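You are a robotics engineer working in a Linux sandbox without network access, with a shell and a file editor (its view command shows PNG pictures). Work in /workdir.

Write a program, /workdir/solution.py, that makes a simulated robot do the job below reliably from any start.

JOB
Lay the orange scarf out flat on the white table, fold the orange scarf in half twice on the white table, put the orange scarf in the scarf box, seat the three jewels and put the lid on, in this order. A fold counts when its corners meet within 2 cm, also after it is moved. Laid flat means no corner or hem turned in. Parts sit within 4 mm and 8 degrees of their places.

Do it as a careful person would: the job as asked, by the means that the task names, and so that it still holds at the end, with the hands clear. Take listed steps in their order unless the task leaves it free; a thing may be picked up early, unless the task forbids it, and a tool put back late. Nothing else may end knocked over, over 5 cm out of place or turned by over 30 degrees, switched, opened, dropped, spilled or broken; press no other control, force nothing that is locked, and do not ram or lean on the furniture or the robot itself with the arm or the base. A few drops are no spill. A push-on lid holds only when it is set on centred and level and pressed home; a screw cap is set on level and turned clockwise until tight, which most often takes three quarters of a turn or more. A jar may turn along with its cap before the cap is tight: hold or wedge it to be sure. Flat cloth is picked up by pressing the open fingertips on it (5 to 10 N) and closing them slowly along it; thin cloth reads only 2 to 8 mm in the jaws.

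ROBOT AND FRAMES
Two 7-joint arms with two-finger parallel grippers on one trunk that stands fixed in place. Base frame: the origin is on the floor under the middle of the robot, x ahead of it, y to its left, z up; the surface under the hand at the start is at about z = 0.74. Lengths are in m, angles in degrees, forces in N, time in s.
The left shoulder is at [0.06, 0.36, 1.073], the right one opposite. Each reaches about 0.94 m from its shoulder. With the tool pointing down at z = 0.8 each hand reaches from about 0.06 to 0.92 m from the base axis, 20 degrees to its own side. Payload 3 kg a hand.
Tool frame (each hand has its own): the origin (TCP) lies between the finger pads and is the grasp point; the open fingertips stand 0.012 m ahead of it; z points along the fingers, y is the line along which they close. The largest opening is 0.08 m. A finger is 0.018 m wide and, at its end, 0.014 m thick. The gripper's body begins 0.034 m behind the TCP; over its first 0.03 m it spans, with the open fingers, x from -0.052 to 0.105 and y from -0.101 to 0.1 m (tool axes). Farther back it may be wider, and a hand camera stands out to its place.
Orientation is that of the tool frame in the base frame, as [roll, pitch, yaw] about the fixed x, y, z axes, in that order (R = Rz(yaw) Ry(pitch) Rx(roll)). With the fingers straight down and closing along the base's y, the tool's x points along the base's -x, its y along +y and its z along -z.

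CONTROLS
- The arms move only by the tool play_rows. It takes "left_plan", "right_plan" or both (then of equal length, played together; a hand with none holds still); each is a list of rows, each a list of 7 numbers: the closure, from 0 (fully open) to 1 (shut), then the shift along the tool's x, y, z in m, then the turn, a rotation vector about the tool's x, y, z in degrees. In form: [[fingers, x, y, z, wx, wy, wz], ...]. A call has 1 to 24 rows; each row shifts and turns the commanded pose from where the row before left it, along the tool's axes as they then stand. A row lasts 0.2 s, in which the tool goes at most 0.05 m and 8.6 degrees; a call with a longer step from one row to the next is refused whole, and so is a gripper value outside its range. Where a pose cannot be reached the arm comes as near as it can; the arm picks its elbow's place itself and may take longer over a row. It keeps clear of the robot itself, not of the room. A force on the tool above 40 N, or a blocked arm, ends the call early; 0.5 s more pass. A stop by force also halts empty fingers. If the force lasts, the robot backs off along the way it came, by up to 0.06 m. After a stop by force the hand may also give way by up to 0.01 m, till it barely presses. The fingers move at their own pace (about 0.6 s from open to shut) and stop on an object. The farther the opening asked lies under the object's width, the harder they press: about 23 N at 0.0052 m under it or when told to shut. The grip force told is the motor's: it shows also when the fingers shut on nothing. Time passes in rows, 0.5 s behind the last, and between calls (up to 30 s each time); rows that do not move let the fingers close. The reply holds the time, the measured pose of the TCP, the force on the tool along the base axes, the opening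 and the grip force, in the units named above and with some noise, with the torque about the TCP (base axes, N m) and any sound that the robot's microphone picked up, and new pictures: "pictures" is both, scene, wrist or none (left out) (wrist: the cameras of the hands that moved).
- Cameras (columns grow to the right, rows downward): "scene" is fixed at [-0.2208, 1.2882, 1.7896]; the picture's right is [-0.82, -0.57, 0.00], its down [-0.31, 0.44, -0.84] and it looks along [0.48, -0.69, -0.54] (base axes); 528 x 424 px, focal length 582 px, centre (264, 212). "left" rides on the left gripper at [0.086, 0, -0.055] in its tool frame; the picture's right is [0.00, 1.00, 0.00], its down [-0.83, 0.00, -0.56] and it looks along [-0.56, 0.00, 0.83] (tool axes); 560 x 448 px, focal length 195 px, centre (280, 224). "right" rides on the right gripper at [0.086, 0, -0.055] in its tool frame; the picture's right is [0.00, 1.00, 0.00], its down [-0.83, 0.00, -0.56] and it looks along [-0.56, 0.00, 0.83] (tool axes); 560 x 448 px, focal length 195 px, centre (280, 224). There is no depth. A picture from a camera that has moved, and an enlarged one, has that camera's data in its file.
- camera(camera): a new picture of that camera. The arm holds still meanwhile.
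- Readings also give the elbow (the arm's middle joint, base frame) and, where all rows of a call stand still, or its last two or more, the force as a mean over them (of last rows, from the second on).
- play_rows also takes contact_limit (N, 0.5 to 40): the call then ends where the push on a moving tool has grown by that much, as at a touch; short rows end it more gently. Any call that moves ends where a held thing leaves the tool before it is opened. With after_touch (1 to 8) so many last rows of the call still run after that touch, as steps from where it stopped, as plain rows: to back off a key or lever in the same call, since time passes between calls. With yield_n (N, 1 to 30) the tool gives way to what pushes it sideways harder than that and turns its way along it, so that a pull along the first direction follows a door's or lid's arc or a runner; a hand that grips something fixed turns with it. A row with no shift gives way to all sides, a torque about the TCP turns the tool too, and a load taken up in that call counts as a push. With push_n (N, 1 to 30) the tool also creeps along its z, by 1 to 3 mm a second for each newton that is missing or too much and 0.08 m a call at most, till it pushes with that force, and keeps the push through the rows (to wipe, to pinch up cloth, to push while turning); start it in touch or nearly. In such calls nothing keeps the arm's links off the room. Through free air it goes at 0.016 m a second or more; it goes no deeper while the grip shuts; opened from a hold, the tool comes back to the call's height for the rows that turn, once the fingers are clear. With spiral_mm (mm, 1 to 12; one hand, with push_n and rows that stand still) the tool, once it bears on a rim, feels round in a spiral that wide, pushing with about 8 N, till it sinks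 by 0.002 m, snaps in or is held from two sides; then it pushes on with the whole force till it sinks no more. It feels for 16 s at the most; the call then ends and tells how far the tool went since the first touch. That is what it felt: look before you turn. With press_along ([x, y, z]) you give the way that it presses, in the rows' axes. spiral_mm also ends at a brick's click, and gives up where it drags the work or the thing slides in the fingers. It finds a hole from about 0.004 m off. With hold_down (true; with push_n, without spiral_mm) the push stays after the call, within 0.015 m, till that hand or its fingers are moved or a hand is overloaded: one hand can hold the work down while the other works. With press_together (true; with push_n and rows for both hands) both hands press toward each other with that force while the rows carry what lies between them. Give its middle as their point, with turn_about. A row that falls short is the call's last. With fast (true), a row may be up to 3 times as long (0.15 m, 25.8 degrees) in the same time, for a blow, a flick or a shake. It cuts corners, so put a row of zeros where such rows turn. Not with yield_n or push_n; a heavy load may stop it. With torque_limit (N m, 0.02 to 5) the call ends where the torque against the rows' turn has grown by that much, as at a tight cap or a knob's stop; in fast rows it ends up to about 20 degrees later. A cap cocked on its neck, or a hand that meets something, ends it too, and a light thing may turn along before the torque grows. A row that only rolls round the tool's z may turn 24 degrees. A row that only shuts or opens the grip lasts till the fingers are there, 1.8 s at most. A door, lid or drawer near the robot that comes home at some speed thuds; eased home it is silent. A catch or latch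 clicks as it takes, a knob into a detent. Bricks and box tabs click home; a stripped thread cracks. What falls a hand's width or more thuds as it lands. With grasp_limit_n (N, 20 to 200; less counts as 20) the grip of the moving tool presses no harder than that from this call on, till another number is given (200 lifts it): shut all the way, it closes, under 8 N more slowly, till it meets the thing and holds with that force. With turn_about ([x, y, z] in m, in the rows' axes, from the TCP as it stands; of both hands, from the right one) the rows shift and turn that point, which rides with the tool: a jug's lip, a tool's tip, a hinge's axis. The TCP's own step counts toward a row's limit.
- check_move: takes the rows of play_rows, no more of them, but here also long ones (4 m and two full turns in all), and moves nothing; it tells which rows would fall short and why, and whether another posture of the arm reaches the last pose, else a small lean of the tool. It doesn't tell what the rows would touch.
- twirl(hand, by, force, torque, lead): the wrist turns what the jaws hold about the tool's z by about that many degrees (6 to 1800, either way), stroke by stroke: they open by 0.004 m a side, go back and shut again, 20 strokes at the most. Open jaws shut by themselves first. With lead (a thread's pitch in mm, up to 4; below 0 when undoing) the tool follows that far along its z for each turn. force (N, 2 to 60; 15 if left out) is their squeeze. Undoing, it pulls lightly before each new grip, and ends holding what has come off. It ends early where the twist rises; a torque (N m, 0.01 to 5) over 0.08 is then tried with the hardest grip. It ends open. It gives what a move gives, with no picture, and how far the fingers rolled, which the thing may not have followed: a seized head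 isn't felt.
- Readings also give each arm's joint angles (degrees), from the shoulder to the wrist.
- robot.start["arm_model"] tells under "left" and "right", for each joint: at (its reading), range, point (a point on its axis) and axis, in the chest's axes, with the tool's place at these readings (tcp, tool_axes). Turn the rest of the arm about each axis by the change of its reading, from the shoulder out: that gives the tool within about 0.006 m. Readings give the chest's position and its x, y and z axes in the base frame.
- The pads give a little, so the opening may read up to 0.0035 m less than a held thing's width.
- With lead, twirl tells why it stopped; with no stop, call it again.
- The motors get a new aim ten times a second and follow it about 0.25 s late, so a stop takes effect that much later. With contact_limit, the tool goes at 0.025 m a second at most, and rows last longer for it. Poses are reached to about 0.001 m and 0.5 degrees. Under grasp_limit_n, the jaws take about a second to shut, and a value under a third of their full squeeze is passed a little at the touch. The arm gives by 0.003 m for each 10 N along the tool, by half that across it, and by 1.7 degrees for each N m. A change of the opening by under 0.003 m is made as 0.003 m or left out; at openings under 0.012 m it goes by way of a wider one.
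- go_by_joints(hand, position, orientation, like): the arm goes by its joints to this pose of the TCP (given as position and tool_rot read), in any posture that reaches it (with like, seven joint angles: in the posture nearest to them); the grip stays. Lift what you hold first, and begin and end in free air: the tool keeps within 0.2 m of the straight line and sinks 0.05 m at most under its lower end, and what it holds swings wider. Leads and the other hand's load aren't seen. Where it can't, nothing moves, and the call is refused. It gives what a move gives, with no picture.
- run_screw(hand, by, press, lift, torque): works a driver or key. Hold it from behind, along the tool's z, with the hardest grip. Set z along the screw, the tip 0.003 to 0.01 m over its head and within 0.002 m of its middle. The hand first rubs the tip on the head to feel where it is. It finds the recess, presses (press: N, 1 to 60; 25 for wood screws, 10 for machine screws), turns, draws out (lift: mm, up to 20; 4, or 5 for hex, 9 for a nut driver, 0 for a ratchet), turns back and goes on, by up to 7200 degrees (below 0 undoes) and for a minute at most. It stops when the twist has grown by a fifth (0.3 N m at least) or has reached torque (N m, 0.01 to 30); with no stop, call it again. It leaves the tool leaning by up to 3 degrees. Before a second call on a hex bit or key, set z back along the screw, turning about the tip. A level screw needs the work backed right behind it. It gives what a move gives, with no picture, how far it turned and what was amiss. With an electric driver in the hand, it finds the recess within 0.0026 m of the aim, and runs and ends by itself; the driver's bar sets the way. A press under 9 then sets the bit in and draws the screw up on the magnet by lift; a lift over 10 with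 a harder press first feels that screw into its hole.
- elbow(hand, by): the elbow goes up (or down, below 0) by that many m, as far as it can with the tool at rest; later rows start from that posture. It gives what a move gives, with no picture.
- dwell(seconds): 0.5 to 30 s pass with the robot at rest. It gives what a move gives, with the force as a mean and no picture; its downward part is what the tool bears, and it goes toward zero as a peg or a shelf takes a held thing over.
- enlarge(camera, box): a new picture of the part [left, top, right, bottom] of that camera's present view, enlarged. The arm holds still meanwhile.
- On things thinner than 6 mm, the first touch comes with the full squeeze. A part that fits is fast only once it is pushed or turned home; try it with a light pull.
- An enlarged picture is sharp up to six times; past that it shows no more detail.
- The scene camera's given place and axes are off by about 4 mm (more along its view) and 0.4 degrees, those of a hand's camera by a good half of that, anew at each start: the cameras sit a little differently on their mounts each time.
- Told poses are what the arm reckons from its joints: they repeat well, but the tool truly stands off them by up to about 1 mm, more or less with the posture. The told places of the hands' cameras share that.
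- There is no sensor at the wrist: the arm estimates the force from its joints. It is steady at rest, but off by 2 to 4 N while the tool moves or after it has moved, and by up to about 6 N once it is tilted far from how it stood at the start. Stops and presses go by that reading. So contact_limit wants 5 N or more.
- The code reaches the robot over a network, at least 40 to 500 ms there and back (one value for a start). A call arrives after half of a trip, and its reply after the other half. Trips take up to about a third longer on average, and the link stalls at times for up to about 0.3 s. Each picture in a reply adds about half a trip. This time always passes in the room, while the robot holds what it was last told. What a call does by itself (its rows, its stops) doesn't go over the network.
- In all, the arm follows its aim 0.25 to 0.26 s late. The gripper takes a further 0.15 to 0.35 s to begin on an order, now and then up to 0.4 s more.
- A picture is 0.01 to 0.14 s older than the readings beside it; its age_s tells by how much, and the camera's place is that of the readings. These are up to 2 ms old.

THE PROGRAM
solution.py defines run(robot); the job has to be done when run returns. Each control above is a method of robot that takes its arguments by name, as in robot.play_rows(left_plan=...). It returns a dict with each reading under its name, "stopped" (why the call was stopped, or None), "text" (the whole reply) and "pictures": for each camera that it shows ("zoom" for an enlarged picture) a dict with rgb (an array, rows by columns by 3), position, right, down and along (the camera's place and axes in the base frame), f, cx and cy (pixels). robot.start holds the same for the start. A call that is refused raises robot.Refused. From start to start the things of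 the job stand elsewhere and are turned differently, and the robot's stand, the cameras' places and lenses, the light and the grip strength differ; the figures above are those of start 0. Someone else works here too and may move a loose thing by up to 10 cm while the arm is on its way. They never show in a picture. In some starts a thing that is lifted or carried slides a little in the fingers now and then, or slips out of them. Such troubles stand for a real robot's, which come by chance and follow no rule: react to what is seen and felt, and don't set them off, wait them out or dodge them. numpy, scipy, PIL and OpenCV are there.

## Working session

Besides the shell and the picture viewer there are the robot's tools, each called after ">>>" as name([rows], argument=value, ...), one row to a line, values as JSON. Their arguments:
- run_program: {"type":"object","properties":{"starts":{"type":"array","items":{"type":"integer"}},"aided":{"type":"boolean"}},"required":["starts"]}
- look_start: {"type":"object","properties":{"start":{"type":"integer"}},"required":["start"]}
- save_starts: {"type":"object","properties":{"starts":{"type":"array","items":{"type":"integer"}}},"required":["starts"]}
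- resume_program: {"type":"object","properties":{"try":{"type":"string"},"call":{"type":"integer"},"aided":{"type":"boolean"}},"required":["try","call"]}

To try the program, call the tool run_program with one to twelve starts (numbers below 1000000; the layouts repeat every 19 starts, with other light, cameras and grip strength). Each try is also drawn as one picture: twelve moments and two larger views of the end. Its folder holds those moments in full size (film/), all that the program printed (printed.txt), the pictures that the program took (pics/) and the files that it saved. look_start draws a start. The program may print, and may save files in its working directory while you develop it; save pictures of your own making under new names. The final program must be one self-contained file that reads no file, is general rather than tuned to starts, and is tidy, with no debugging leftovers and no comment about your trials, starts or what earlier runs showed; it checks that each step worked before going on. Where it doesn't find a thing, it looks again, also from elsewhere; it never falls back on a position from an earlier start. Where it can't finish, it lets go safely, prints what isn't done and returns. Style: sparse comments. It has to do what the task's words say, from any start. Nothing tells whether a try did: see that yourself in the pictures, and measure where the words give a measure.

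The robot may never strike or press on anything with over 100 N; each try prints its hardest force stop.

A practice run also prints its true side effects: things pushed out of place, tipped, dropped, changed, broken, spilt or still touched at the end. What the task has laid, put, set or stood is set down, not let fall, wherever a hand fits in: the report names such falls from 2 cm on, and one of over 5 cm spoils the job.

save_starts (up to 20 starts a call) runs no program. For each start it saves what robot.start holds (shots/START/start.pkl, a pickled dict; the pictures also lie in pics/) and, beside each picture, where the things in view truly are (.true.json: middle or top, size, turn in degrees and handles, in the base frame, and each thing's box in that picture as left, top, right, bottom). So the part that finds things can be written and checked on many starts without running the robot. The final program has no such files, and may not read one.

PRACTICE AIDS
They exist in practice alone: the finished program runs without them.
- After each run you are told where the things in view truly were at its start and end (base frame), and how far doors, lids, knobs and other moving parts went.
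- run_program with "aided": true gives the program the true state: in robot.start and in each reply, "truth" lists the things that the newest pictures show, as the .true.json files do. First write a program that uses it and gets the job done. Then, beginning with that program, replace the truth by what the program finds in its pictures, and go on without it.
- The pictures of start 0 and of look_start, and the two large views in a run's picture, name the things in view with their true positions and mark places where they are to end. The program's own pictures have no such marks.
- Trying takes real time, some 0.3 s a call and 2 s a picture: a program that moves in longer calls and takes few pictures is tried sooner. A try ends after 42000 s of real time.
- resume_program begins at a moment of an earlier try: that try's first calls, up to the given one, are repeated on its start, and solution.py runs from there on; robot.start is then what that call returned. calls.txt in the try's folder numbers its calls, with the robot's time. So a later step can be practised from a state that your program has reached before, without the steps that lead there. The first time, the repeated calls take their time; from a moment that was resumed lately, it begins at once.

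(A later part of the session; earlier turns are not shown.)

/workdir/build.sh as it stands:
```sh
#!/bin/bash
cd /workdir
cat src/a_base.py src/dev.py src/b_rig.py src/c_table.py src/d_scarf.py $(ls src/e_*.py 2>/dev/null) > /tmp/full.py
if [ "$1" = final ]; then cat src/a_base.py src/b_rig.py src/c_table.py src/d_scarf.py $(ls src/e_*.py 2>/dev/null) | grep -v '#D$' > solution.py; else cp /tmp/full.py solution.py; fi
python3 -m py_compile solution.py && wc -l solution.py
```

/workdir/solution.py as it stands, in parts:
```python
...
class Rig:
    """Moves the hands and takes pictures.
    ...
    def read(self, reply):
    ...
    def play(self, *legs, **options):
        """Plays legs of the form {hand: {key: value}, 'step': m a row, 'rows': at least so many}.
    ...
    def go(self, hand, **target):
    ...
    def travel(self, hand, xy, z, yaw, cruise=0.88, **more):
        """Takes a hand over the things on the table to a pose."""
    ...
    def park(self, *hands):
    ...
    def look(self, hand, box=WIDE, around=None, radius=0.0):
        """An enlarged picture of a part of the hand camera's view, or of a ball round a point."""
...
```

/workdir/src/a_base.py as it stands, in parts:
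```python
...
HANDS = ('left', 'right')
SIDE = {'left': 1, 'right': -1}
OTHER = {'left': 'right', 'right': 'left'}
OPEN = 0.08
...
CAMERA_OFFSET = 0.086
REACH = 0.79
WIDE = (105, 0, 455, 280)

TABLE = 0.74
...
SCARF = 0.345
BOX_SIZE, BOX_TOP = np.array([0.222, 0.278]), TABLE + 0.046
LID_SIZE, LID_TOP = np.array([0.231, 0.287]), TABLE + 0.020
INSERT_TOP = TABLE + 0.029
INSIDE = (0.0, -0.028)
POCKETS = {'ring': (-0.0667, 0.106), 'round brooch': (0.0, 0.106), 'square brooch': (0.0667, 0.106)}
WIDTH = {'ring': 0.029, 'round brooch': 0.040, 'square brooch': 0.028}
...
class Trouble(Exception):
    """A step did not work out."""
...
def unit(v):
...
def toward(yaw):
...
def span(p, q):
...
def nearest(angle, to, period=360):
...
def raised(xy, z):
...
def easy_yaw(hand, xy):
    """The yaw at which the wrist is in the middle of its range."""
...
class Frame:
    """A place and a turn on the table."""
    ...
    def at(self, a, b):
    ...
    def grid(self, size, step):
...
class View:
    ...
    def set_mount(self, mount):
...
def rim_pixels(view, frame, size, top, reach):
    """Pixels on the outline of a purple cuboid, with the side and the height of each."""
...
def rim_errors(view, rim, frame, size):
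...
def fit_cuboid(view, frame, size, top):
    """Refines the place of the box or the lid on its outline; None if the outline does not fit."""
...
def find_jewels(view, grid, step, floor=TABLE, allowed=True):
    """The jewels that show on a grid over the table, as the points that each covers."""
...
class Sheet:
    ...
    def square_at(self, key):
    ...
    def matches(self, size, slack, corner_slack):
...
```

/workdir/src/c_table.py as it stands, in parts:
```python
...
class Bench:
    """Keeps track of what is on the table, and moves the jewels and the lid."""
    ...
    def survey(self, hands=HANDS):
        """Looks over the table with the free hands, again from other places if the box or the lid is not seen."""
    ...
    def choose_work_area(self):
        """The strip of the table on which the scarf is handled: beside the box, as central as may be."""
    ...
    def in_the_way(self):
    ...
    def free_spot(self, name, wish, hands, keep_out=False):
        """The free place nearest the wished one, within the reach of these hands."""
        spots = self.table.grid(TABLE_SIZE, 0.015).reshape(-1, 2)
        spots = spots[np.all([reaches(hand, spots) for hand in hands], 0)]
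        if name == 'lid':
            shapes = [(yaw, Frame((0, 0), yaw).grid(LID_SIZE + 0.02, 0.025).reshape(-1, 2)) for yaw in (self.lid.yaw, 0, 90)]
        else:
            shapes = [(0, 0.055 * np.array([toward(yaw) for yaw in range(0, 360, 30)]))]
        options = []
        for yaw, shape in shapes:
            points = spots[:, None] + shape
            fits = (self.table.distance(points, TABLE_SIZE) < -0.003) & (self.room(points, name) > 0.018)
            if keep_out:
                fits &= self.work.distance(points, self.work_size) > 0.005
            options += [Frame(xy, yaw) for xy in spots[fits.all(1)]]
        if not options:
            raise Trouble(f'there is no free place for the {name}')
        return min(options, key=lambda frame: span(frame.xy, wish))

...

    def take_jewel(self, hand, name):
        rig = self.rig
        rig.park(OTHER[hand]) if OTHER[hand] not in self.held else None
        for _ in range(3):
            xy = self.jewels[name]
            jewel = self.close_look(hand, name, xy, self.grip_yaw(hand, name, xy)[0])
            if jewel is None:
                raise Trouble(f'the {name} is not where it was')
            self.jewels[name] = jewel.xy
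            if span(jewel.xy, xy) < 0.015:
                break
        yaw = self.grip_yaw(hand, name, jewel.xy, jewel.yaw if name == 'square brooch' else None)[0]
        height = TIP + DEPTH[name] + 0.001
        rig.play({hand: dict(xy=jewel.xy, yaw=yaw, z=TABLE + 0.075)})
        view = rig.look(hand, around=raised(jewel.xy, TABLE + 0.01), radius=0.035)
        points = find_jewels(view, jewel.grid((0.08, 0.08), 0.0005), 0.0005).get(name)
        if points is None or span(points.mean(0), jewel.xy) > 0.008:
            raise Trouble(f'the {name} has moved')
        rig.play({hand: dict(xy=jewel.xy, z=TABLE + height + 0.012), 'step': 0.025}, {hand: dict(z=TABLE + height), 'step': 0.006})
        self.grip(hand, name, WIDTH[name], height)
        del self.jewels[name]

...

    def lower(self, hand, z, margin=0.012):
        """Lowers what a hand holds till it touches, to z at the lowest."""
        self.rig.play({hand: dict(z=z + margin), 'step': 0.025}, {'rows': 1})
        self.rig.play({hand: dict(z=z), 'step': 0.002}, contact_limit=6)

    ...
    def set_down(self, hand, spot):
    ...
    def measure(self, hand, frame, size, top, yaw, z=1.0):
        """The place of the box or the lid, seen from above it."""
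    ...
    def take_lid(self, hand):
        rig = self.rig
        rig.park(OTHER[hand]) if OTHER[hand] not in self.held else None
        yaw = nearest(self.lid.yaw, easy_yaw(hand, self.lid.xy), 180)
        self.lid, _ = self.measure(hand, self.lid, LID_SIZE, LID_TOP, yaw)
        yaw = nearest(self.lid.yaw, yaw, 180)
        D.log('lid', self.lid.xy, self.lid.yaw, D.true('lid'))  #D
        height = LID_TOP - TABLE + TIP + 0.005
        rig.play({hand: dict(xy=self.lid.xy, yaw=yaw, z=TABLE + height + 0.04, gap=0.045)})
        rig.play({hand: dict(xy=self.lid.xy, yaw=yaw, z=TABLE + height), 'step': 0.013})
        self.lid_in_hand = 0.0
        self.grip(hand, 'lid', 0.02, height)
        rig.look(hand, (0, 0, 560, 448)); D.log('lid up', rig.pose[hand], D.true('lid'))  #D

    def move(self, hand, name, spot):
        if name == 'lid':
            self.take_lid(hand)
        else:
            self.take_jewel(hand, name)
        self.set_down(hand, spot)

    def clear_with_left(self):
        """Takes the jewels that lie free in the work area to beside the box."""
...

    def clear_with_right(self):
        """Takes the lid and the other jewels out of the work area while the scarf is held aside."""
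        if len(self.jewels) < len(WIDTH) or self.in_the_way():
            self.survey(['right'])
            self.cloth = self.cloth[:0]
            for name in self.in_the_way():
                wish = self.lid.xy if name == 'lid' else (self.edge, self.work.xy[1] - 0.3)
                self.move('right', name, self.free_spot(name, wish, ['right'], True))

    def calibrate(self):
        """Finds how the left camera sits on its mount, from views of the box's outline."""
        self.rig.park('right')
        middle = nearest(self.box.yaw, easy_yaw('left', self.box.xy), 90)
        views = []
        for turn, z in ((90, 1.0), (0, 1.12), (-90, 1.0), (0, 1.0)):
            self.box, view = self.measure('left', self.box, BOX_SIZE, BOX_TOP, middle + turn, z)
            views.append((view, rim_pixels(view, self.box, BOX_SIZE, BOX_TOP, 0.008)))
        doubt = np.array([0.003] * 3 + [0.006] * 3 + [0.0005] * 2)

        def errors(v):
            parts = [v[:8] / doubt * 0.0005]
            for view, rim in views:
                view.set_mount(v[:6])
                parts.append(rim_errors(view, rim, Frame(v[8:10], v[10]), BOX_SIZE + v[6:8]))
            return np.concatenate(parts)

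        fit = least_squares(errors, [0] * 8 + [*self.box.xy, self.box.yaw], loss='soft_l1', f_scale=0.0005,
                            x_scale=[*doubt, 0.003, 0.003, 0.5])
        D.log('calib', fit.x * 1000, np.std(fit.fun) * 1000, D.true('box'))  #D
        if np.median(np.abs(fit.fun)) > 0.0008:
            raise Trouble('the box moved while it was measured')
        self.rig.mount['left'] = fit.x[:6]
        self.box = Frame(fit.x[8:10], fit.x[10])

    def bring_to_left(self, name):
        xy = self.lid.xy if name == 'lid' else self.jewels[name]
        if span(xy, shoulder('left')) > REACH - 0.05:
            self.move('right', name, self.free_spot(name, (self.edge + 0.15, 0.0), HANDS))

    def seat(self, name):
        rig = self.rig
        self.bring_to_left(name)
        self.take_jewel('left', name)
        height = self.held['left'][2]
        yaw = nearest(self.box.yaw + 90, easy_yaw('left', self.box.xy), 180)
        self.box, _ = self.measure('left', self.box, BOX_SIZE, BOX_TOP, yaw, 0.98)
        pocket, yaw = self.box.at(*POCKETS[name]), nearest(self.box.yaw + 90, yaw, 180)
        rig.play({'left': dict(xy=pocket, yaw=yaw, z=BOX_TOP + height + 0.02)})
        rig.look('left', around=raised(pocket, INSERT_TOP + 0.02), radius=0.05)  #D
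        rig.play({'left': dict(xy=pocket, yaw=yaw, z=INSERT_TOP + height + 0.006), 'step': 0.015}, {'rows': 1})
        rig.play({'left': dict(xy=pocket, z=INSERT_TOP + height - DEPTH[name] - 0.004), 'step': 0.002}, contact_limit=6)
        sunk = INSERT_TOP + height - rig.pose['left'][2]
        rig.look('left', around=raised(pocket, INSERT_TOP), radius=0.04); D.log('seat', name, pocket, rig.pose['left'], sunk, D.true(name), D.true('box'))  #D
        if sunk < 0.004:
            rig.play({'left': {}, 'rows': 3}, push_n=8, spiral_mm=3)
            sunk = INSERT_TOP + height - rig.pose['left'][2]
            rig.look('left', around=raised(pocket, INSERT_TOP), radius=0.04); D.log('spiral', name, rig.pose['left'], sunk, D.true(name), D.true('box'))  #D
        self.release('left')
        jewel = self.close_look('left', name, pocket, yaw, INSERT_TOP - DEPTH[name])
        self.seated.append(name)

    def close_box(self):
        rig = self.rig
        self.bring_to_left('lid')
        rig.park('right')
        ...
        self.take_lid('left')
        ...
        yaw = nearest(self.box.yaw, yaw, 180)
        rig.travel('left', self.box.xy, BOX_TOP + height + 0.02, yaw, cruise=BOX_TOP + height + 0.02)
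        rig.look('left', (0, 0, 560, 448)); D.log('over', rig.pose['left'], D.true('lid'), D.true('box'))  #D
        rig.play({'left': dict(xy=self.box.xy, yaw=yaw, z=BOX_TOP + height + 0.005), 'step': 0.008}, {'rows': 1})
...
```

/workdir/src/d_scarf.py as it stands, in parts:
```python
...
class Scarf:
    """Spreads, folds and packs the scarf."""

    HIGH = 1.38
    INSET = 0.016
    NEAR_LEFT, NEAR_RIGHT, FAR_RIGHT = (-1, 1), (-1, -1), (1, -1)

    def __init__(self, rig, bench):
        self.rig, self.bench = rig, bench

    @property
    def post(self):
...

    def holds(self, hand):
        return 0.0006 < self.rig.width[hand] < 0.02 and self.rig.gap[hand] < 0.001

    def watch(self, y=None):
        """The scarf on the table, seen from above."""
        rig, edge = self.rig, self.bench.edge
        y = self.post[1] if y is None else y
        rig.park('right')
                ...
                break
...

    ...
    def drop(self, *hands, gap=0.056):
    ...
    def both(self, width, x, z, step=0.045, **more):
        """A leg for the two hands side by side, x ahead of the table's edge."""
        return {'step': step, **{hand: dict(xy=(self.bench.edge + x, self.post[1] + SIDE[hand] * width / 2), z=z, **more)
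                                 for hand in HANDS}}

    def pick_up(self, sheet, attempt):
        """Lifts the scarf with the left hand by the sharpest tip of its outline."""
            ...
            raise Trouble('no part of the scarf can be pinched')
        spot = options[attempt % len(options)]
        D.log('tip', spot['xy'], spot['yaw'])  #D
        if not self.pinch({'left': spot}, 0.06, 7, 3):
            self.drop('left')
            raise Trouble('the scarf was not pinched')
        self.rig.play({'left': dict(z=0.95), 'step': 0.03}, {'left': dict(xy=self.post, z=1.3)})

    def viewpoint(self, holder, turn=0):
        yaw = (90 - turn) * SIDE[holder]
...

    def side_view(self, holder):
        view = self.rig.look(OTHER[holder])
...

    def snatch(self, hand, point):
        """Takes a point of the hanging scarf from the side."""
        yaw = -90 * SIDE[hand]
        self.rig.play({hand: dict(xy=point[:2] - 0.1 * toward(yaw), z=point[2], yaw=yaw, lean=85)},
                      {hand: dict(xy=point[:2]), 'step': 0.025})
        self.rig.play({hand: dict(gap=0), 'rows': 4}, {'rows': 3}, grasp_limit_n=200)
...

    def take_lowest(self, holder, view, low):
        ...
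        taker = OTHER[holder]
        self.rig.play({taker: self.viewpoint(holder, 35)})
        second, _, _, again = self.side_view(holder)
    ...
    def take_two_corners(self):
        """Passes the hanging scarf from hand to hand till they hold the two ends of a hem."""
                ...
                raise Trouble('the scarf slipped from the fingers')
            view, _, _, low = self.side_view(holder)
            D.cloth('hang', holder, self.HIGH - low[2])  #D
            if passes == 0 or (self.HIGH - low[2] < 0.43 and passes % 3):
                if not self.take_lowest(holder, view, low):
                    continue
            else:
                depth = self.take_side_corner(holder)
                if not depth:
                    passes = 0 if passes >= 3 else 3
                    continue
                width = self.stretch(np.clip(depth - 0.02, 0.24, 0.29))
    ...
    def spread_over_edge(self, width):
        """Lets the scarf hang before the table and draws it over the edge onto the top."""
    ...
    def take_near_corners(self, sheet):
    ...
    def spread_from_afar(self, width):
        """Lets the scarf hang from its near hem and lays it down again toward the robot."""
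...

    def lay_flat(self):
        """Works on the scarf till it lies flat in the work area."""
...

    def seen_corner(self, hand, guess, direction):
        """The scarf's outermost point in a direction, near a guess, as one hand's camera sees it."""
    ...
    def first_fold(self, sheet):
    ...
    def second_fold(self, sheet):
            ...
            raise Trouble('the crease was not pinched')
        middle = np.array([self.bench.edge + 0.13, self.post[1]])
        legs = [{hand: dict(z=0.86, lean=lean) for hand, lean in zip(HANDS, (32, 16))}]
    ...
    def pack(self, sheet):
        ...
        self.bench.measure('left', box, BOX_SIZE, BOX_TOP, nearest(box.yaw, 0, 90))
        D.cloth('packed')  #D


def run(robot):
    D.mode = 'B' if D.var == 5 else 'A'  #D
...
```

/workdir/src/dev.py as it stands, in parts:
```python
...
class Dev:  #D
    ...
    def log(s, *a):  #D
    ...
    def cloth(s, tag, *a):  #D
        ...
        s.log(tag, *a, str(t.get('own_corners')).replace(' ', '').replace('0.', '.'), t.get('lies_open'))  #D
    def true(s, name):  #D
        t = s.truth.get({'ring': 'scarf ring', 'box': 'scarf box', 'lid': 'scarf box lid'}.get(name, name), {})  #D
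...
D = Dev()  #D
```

```bash
cd /workdir && python3 - <<'EOF'
def sub(path, old, new, n=1):
    s=open(path).read()
    assert s.count(old)>=1, (path, old)
    open(path,'w').write(s.replace(old,new) if n==0 else s.replace(old,new,n))
def between(path, a, b, new):
    s=open(path).read(); i=s.index(a); j=s.index(b,i) if b else len(s)
    open(path,'w').write(s[:i]+new+s[j:])
C='src/c_table.py'
sub(C,"shapes = [(0, 0.055 * np.array([toward(yaw) for yaw in range(0, 360, 30)]))]",
      "shapes = [(0, np.array([radius * toward(yaw) for yaw in range(0, 360, 30) for radius in (0.02, 0.05)]))]")
between(C,"        rig.play({hand: dict(xy=jewel.xy, yaw=yaw, z=TABLE + 0.075)})","    def lower(",'''        rig.play({hand: dict(xy=jewel.xy, yaw=yaw, z=TABLE + 0.07)})
        view = rig.look(hand, around=raised(jewel.xy, TABLE + 0.01), radius=0.035)
        points = find_jewels(view, jewel.grid((0.08, 0.08), 0.0005), 0.0005).get(name)
        if points is None or span(points.mean(0), jewel.xy) > 0.011:
            raise Trouble(f'the {name} has moved')
        self.grip(hand, name, jewel.xy, WIDTH[name], height)
        del self.jewels[name]

    def grip(self, hand, name, xy, width, height):
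        rig = self.rig
        if rig.play({hand: dict(xy=xy, z=TABLE + height), 'step': 0.005}, contact_limit=12):
            raise Trouble(f'the fingers met something above the {name}')
        rig.play({hand: dict(gap=0)}, {'rows': 1})
        D.log('grip', name, rig.width[hand], rig.pose[hand], D.true(name))  #D
        if not -0.006 < rig.width[hand] - width < 0.003:
            raise Trouble(f'the {name} was missed')
        self.held[hand] = (name, width, height)
        rig.play({hand: dict(z=TABLE + height + 0.012), 'step': 0.006}, {hand: dict(z=TABLE + height + CARRY), 'step': 0.03})

    def carry(self, hand, xy, yaw):
        self.rig.play({hand: dict(xy=xy, yaw=yaw, z=TABLE + self.held[hand][2] + CARRY), 'step': 0.04})

''')
sub(C,"""        if name == 'lid':
            yaw = nearest(spot.yaw + self.lid_in_hand, easy_yaw(hand, spot.xy), 180)
        else:
            yaw = nearest(yaw, easy_yaw(hand, spot.xy), 90)
        self.rig.travel(hand, spot.xy, TABLE + height + 0.065, yaw, cruise=TABLE + height + 0.065)
""","""        if name == 'lid':
            yaw = nearest(spot.yaw, easy_yaw(hand, spot.xy), 180)
        else:
            yaw = nearest(yaw, easy_yaw(hand, spot.xy), 90)
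        self.carry(hand, spot.xy, yaw)
""")
between(C,"        rig.play({hand: dict(xy=self.lid.xy, yaw=yaw, z=TABLE + height + 0.04, gap=0.045)})","    def move(",'''        rig.play({hand: dict(xy=self.lid.xy, yaw=yaw, z=TABLE + height + 0.045, gap=0.045)})
        again = fit_cuboid(rig.look(hand, FULL), self.lid, LID_SIZE, LID_TOP)
        D.log('lid low', again and again.xy, again and again.yaw)  #D
        self.grip(hand, 'lid', self.lid.xy, KNOB, height)
        rig.look(hand, FULL); D.log('lid up', rig.pose[hand], D.true('lid'))  #D

    def let_go(self, hand):
        """Sets down the jewel or the lid in a hand, if there is one, and lifts the hand clear."""
        rig = self.rig
        name, width, _ = self.held.get(hand, (None, 0, 0))
        if name and rig.width[hand] > width / 2:
            rig.go(hand, z=max(rig.pose[hand][2], TABLE + self.held[hand][2] + CARRY))
            self.set_down(hand, self.free_spot(name, rig.pose[hand][:2], [hand]))
        self.held.pop(hand, None)
        rig.play({hand: dict(gap=min(OPEN, rig.width[hand] + 0.012))}, {'rows': 2}, grasp_limit_n=200)
        rig.go(hand, z=max(rig.pose[hand][2], 0.9))

''')
between(C,"    def clear_with_right(","    def bring_to_left(",'''    def clear_with_right(self):
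        """Takes the lid and the other jewels out of the work area while the scarf is held aside."""
        for _ in range(4):
            try:
                self.survey(['right'])
                self.cloth = self.cloth[:0]
                for name in self.in_the_way():
                    wish = self.lid.xy if name == 'lid' else (self.edge, self.work.xy[1] - 0.3)
                    self.move('right', name, self.free_spot(name, wish, ['right'], True))
                return self.rig.park('right')
            except Trouble as trouble:
                print(f'Trying again: {trouble}.')
                D.trouble(trouble, self.rig)  #D
                self.let_go('right')
        raise Trouble('the work area could not be cleared')

    def calibrate(self, hand, frame, size, top):
        """Finds how a hand's camera sits on its mount, from views of the box's or the lid's outline."""
        self.rig.park(OTHER[hand])
        views = []
        for turn, z in ((80, 1.0), (0, 1.12), (-80, 1.0)):
            frame, view = self.measure(hand, frame, size, top, easy_yaw(hand, frame.xy) + turn * SIDE[hand], z)
            views.append((view, rim_pixels(view, frame, size, top, 0.005)))
        doubt = np.array([0.003] * 3 + [0.006] * 3 + [0.0005] * 2)

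        def errors(v):
            parts = [v[:8] / doubt * 0.0005]
            for view, rim in views:
                view.set_mount(v[:6])
                parts.append(rim_errors(view, rim, Frame(v[8:10], v[10]), size + v[6:8]))
            return np.concatenate(parts)

        fit = least_squares(errors, [0] * 8 + [*frame.xy, frame.yaw], loss='soft_l1', f_scale=0.0005,
                            x_scale=[*doubt, 0.003, 0.003, 0.5])
        D.log('calib', hand, (fit.x * 1000).round(1), np.median(np.abs(fit.fun)) * 1000, D.true('box' if top == BOX_TOP else 'lid'))  #D
        if np.median(np.abs(fit.fun)) > 0.0008:
            raise Trouble('the box or the lid moved while it was measured')
        self.rig.mount[hand] = fit.x[:6]
        return Frame(fit.x[8:10], fit.x[10])

    def prepare(self):
        self.survey()
        if self.work is None:
            self.lid = self.calibrate('right', self.lid, LID_SIZE, LID_TOP)
            self.box = self.calibrate('left', self.box, BOX_SIZE, BOX_TOP)
            self.choose_work_area()

''')
sub(C,"""        self.take_jewel('left', name)
        height = self.held['left'][2]
        yaw = nearest(self.box.yaw + 90, easy_yaw('left', self.box.xy), 180)
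        self.box, _ = self.measure('left', self.box, BOX_SIZE, BOX_TOP, yaw, 0.98)
        pocket, yaw = self.box.at(*POCKETS[name]), nearest(self.box.yaw + 90, yaw, 180)
        rig.play({'left': dict(xy=pocket, yaw=yaw, z=BOX_TOP + height + 0.02)})
        rig.look('left', around=raised(pocket, INSERT_TOP + 0.02), radius=0.05)  #D
""","""        rig.park('right')
        yaw = nearest(self.box.yaw + 90, easy_yaw('left', self.box.xy), 180)
        self.box, _ = self.measure('left', self.box, BOX_SIZE, BOX_TOP, yaw, 0.98)
        pocket, yaw = self.box.at(*POCKETS[name]), nearest(self.box.yaw + 90, yaw, 180)
        D.log('box', self.box.xy, self.box.yaw, D.true('box'))  #D
        rig.travel('left', pocket + CAMERA_OFFSET * toward(yaw), 0.88, yaw); rig.look('left', around=raised(pocket, INSERT_TOP), radius=0.04)  #D
        self.take_jewel('left', name)
        height = self.held['left'][2]
        self.carry('left', pocket, yaw)
        again = fit_cuboid(rig.look('left', FULL), self.box, BOX_SIZE, BOX_TOP); D.log('box low', again and again.xy, again and again.yaw, D.true(name))  #D
""")
sub(C,"""        rig.travel('left', self.box.xy, BOX_TOP + height + 0.02, yaw, cruise=BOX_TOP + height + 0.02)
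""","""        self.carry('left', self.box.xy, yaw)
""")
sub(C,"""        if sunk < 0.004:
""","""        if sunk < 0.004 or D.start % 2:
""")
sub(C,"(0, 0, 560, 448)","FULL",0)
sub(C,"        rig.park(OTHER[hand]) if OTHER[hand] not in self.held else None\n","        self.make_way(hand)\n",0)
sub(C,"    def take_jewel(","""    def make_way(self, hand):
        if self.rig.gap[OTHER[hand]] > 0:
            self.rig.park(OTHER[hand])

    def take_jewel(""")
A='src/a_base.py'
sub(A,"WIDE = (105, 0, 455, 280)","WIDE, FULL = (105, 0, 455, 280), (0, 0, 560, 448)\nCARRY = 0.062")
sub(A,"INSERT_TOP = TABLE + 0.029","KNOB = 0.025\nINSERT_TOP = TABLE + 0.029")
sub('src/dev.py',"    def true(s, name)","""    def trouble(s, trouble, rig):  #D
        import traceback; s.log('TROUBLE', trouble, [f.name for f in traceback.extract_tb(sys.exc_info()[2])], {h: p.round(3).tolist() for h, p in rig.pose.items()}, rig.width)  #D
    def true(s, name)""")

S='src/d_scarf.py'
sub(S,"(0, 0, 560, 448)","FULL",0)
sub(S,"HIGH = 1.38\n","POST, HIGH = np.array([0.53, 0.0]), 1.36\n")
between(S,"    @property","    def holds","")
sub(S,"self.rig, self.bench = rig, bench\n","self.rig, self.bench = rig, bench\n        self.folds, self.packed, self.picks = 0, False, 0\n")
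sub(S,"y = self.post[1] if y is None else y","y = self.bench.work.xy[1] if y is None else y")
sub(S,"self.post[1] + SIDE[hand] * width / 2","self.bench.work.xy[1] + SIDE[hand] * width / 2")
sub(S,"middle = np.array([self.bench.edge + 0.13, self.post[1]])","middle = np.array([self.bench.edge + 0.13, self.bench.work.xy[1]])")
sub(S,"self.post","self.POST",0)
sub(S,"def pick_up(self, sheet, attempt)","def pick_up(self, sheet)")
sub(S,"spot = options[attempt % len(options)]","spot = options[self.picks % len(options)]")
sub(S,"""            self.drop('left')
            raise Trouble('the scarf was not pinched')""","""            self.picks += 1
            raise Trouble('the scarf was not pinched')
        self.picks = 0""")
between(S,"    def viewpoint(","    def side_view(",'''    def viewpoint(self, holder):
        yaw = 90 * SIDE[holder]
        return dict(xy=self.POST - 0.255 * toward(yaw), z=self.HIGH - 0.26, yaw=yaw, lean=75, roll=0, gap=OPEN)

    def shake(self, holder):
        self.rig.robot.play_rows(**{f'{holder}_plan': [[1, 0, 0, z, 0, 0, 0] for z in (0.08, -0.08) * 3]}, fast=True)
        self.rig.read(self.rig.robot.dwell(seconds=1.5))

''')
sub(S,"z=point[2], yaw=yaw, lean=85)},\n                      {hand: dict(xy=point[:2]), 'step': 0.025})","z=point[2] + 0.01, yaw=yaw, lean=85)},\n                      {hand: dict(xy=point[:2], z=point[2]), 'step': 0.025})")
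between(S,"        self.rig.play({taker: self.viewpoint(holder, 35)})","        self.rig.play({hand: dict(xy=self.POST + (0, 0.11",'''        yaw = self.rig.pose[holder][3]
        turn = 90 if yaw < easy_yaw(holder, self.POST) else -90
        self.rig.play({holder: dict(yaw=yaw + turn)}, {'rows': 5})
        again = self.side_view(holder)[3]
        spin, axis = Rotation.from_euler('z', turn, degrees=True), raised(self.POST, 0)
        origins = np.array([axis + spin.apply(view.origin - axis), view.origin])
        rays = np.array([spin.apply(unit(low - view.origin)), unit(again - view.origin)])
        lengths = np.linalg.lstsq(rays.T * (1, -1), origins[1] - origins[0], rcond=None)[0]
        tip = origins[1] + np.clip(lengths[1], 0.2, 0.42) * rays[1]
        D.cloth('lowest', low, again, tip)  #D
        if not self.snatch(taker, tip + (0, 0.004 * SIDE[holder], 0.014)):
            return False
''')
sub(S,"""            view, _, _, low = self.side_view(holder)
            D.cloth('hang', holder, self.HIGH - low[2])  #D
            if passes == 0 or (self.HIGH - low[2] < 0.43 and passes % 3):
""","""            view, _, _, low = self.side_view(holder)
            D.cloth('hang', holder, self.HIGH - low[2])  #D
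            if self.HIGH - low[2] < 0.44:
                self.shake(holder)
                view, _, _, low = self.side_view(holder)
                D.cloth('shaken', holder, self.HIGH - low[2])  #D
            if self.HIGH - low[2] < 0.385 or passes % 3 == (0 if D.var % 2 else 2):
""")
sub(S,"""                    passes = 0 if passes >= 3 else 3
""","""                    passes += 1
""")
between(S,"    def lay_flat(","    def seen_corner(",'''    def lay_flat(self, sheet):
        """Works on the scarf till it lies flat in the work area."""
        bench = self.bench
        for attempt in range(6):
            if sheet.matches(SCARF, 0.011, 0.013):
                return sheet
            hem = span(sheet.corner[self.NEAR_LEFT], sheet.corner[self.NEAR_RIGHT])
            if abs(hem - SCARF) < 0.018 and sheet.square_at(self.NEAR_LEFT) and sheet.square_at(self.NEAR_RIGHT):
                self.spread_from_afar(self.take_near_corners(sheet))
            else:
                self.pick_up(sheet)
                if len(bench.jewels) < len(WIDTH) or bench.in_the_way():
                    self.rig.go('left', xy=(0.56, 0.45), z=self.HIGH)
                    bench.clear_with_right()
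                if D.mode == 'B':  #D
                    self.rig.go('left', xy=(bench.edge - 0.08, 0.2), z=1.3); self.rig.go('left', z=0.85); self.drop('left'); return None  #D
                self.spread_over_edge(self.take_two_corners())
            sheet = self.watch()
        raise Trouble('the scarf did not come to lie flat')

''')
between(S,"def run(robot)",None,'''    def fold_and_pack(self):
        bench = self.bench
        bench.clear_with_left()
        sheet = self.watch(bench.cloth[:, 1].mean() if len(bench.cloth) else None)
        if not sheet.matches(((SCARF, SCARF), (SCARF / 2, SCARF), (SCARF / 2, SCARF / 2))[self.folds], 0.02, 0.03):
            self.folds = 0
        if self.folds == 0:
            sheet = self.lay_flat(sheet)
            if sheet is None: self.packed = True; bench.survey(); return  #D
            sheet = self.first_fold(sheet)
            self.folds = 1
        if self.folds == 1:
            sheet = self.second_fold(sheet)
            self.folds = 2
        self.pack(sheet)
        self.packed = True
        raise SystemExit  #D

    def let_go(self):
        """Lowers the scarf onto the work area if a hand has it."""
        rig = self.rig
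        hands = [hand for hand in HANDS if self.holds(hand) and hand not in self.bench.held]
        if len(hands) == 2:
            rig.play({hands.pop(): dict(gap=0.03)}, {'rows': 3}, grasp_limit_n=200)
        for hand in hands:
            self.bench.let_go(OTHER[hand])
            rig.park(OTHER[hand])
            if rig.pose[hand][2] > 0.8:
                middle = self.bench.work.xy
                rig.play({hand: dict(xy=middle - (0, 0.1), z=max(rig.pose[hand][2], 1.1), lean=0, roll=0)},
                         {hand: dict(xy=middle + (0, 0.06), z=0.78), 'step': 0.025})
            self.drop(hand, gap=0.03)


def run(robot):
    D.mode = 'B' if D.var == 5 else 'A'  #D
    rig = Rig(robot)
    bench = Bench(rig)
    scarf = Scarf(rig, bench)
    for _ in range(8):
        try:
            bench.prepare()
            if not scarf.packed:
                scarf.fold_and_pack()
            for name in WIDTH:
                if name not in bench.seated:
                    bench.seat(name)
            return bench.close_box()
        except SystemExit: return  #D
        except Trouble as trouble:
            print(f'Trying again: {trouble}.')
            D.trouble(trouble, rig)  #D
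            if 'fold' in str(trouble): return  #D
            scarf.let_go()
            for hand in HANDS:
                bench.let_go(hand)
''')
s=open(S).read().replace("        D.cloth('packed')  #D\n\n\n","        D.cloth('packed')  #D\n\n"); open(S,'w').write(s)
EOF
./build.sh; python3 - <<'EOF'
import ast,builtins,sys
src=open('/workdir/solution.py').read(); t=ast.parse(src)
defined=set(dir(builtins))
for n in ast.walk(t):
    if isinstance(n,(ast.FunctionDef,ast.ClassDef)): defined.add(n.name)
    elif isinstance(n,ast.Name) and isinstance(n.ctx,ast.Store): defined.add(n.id)
    elif isinstance(n,ast.arg): defined.add(n.arg)
    elif isinstance(n,ast.alias): defined.add((n.asname or n.name).split('.')[0])
    elif isinstance(n,ast.ExceptHandler) and n.name: defined.add(n.name)
print({n.id for n in ast.walk(t) if isinstance(n,ast.Name)}-defined)
EOF
```

```text
1219 solution.py
set()
```

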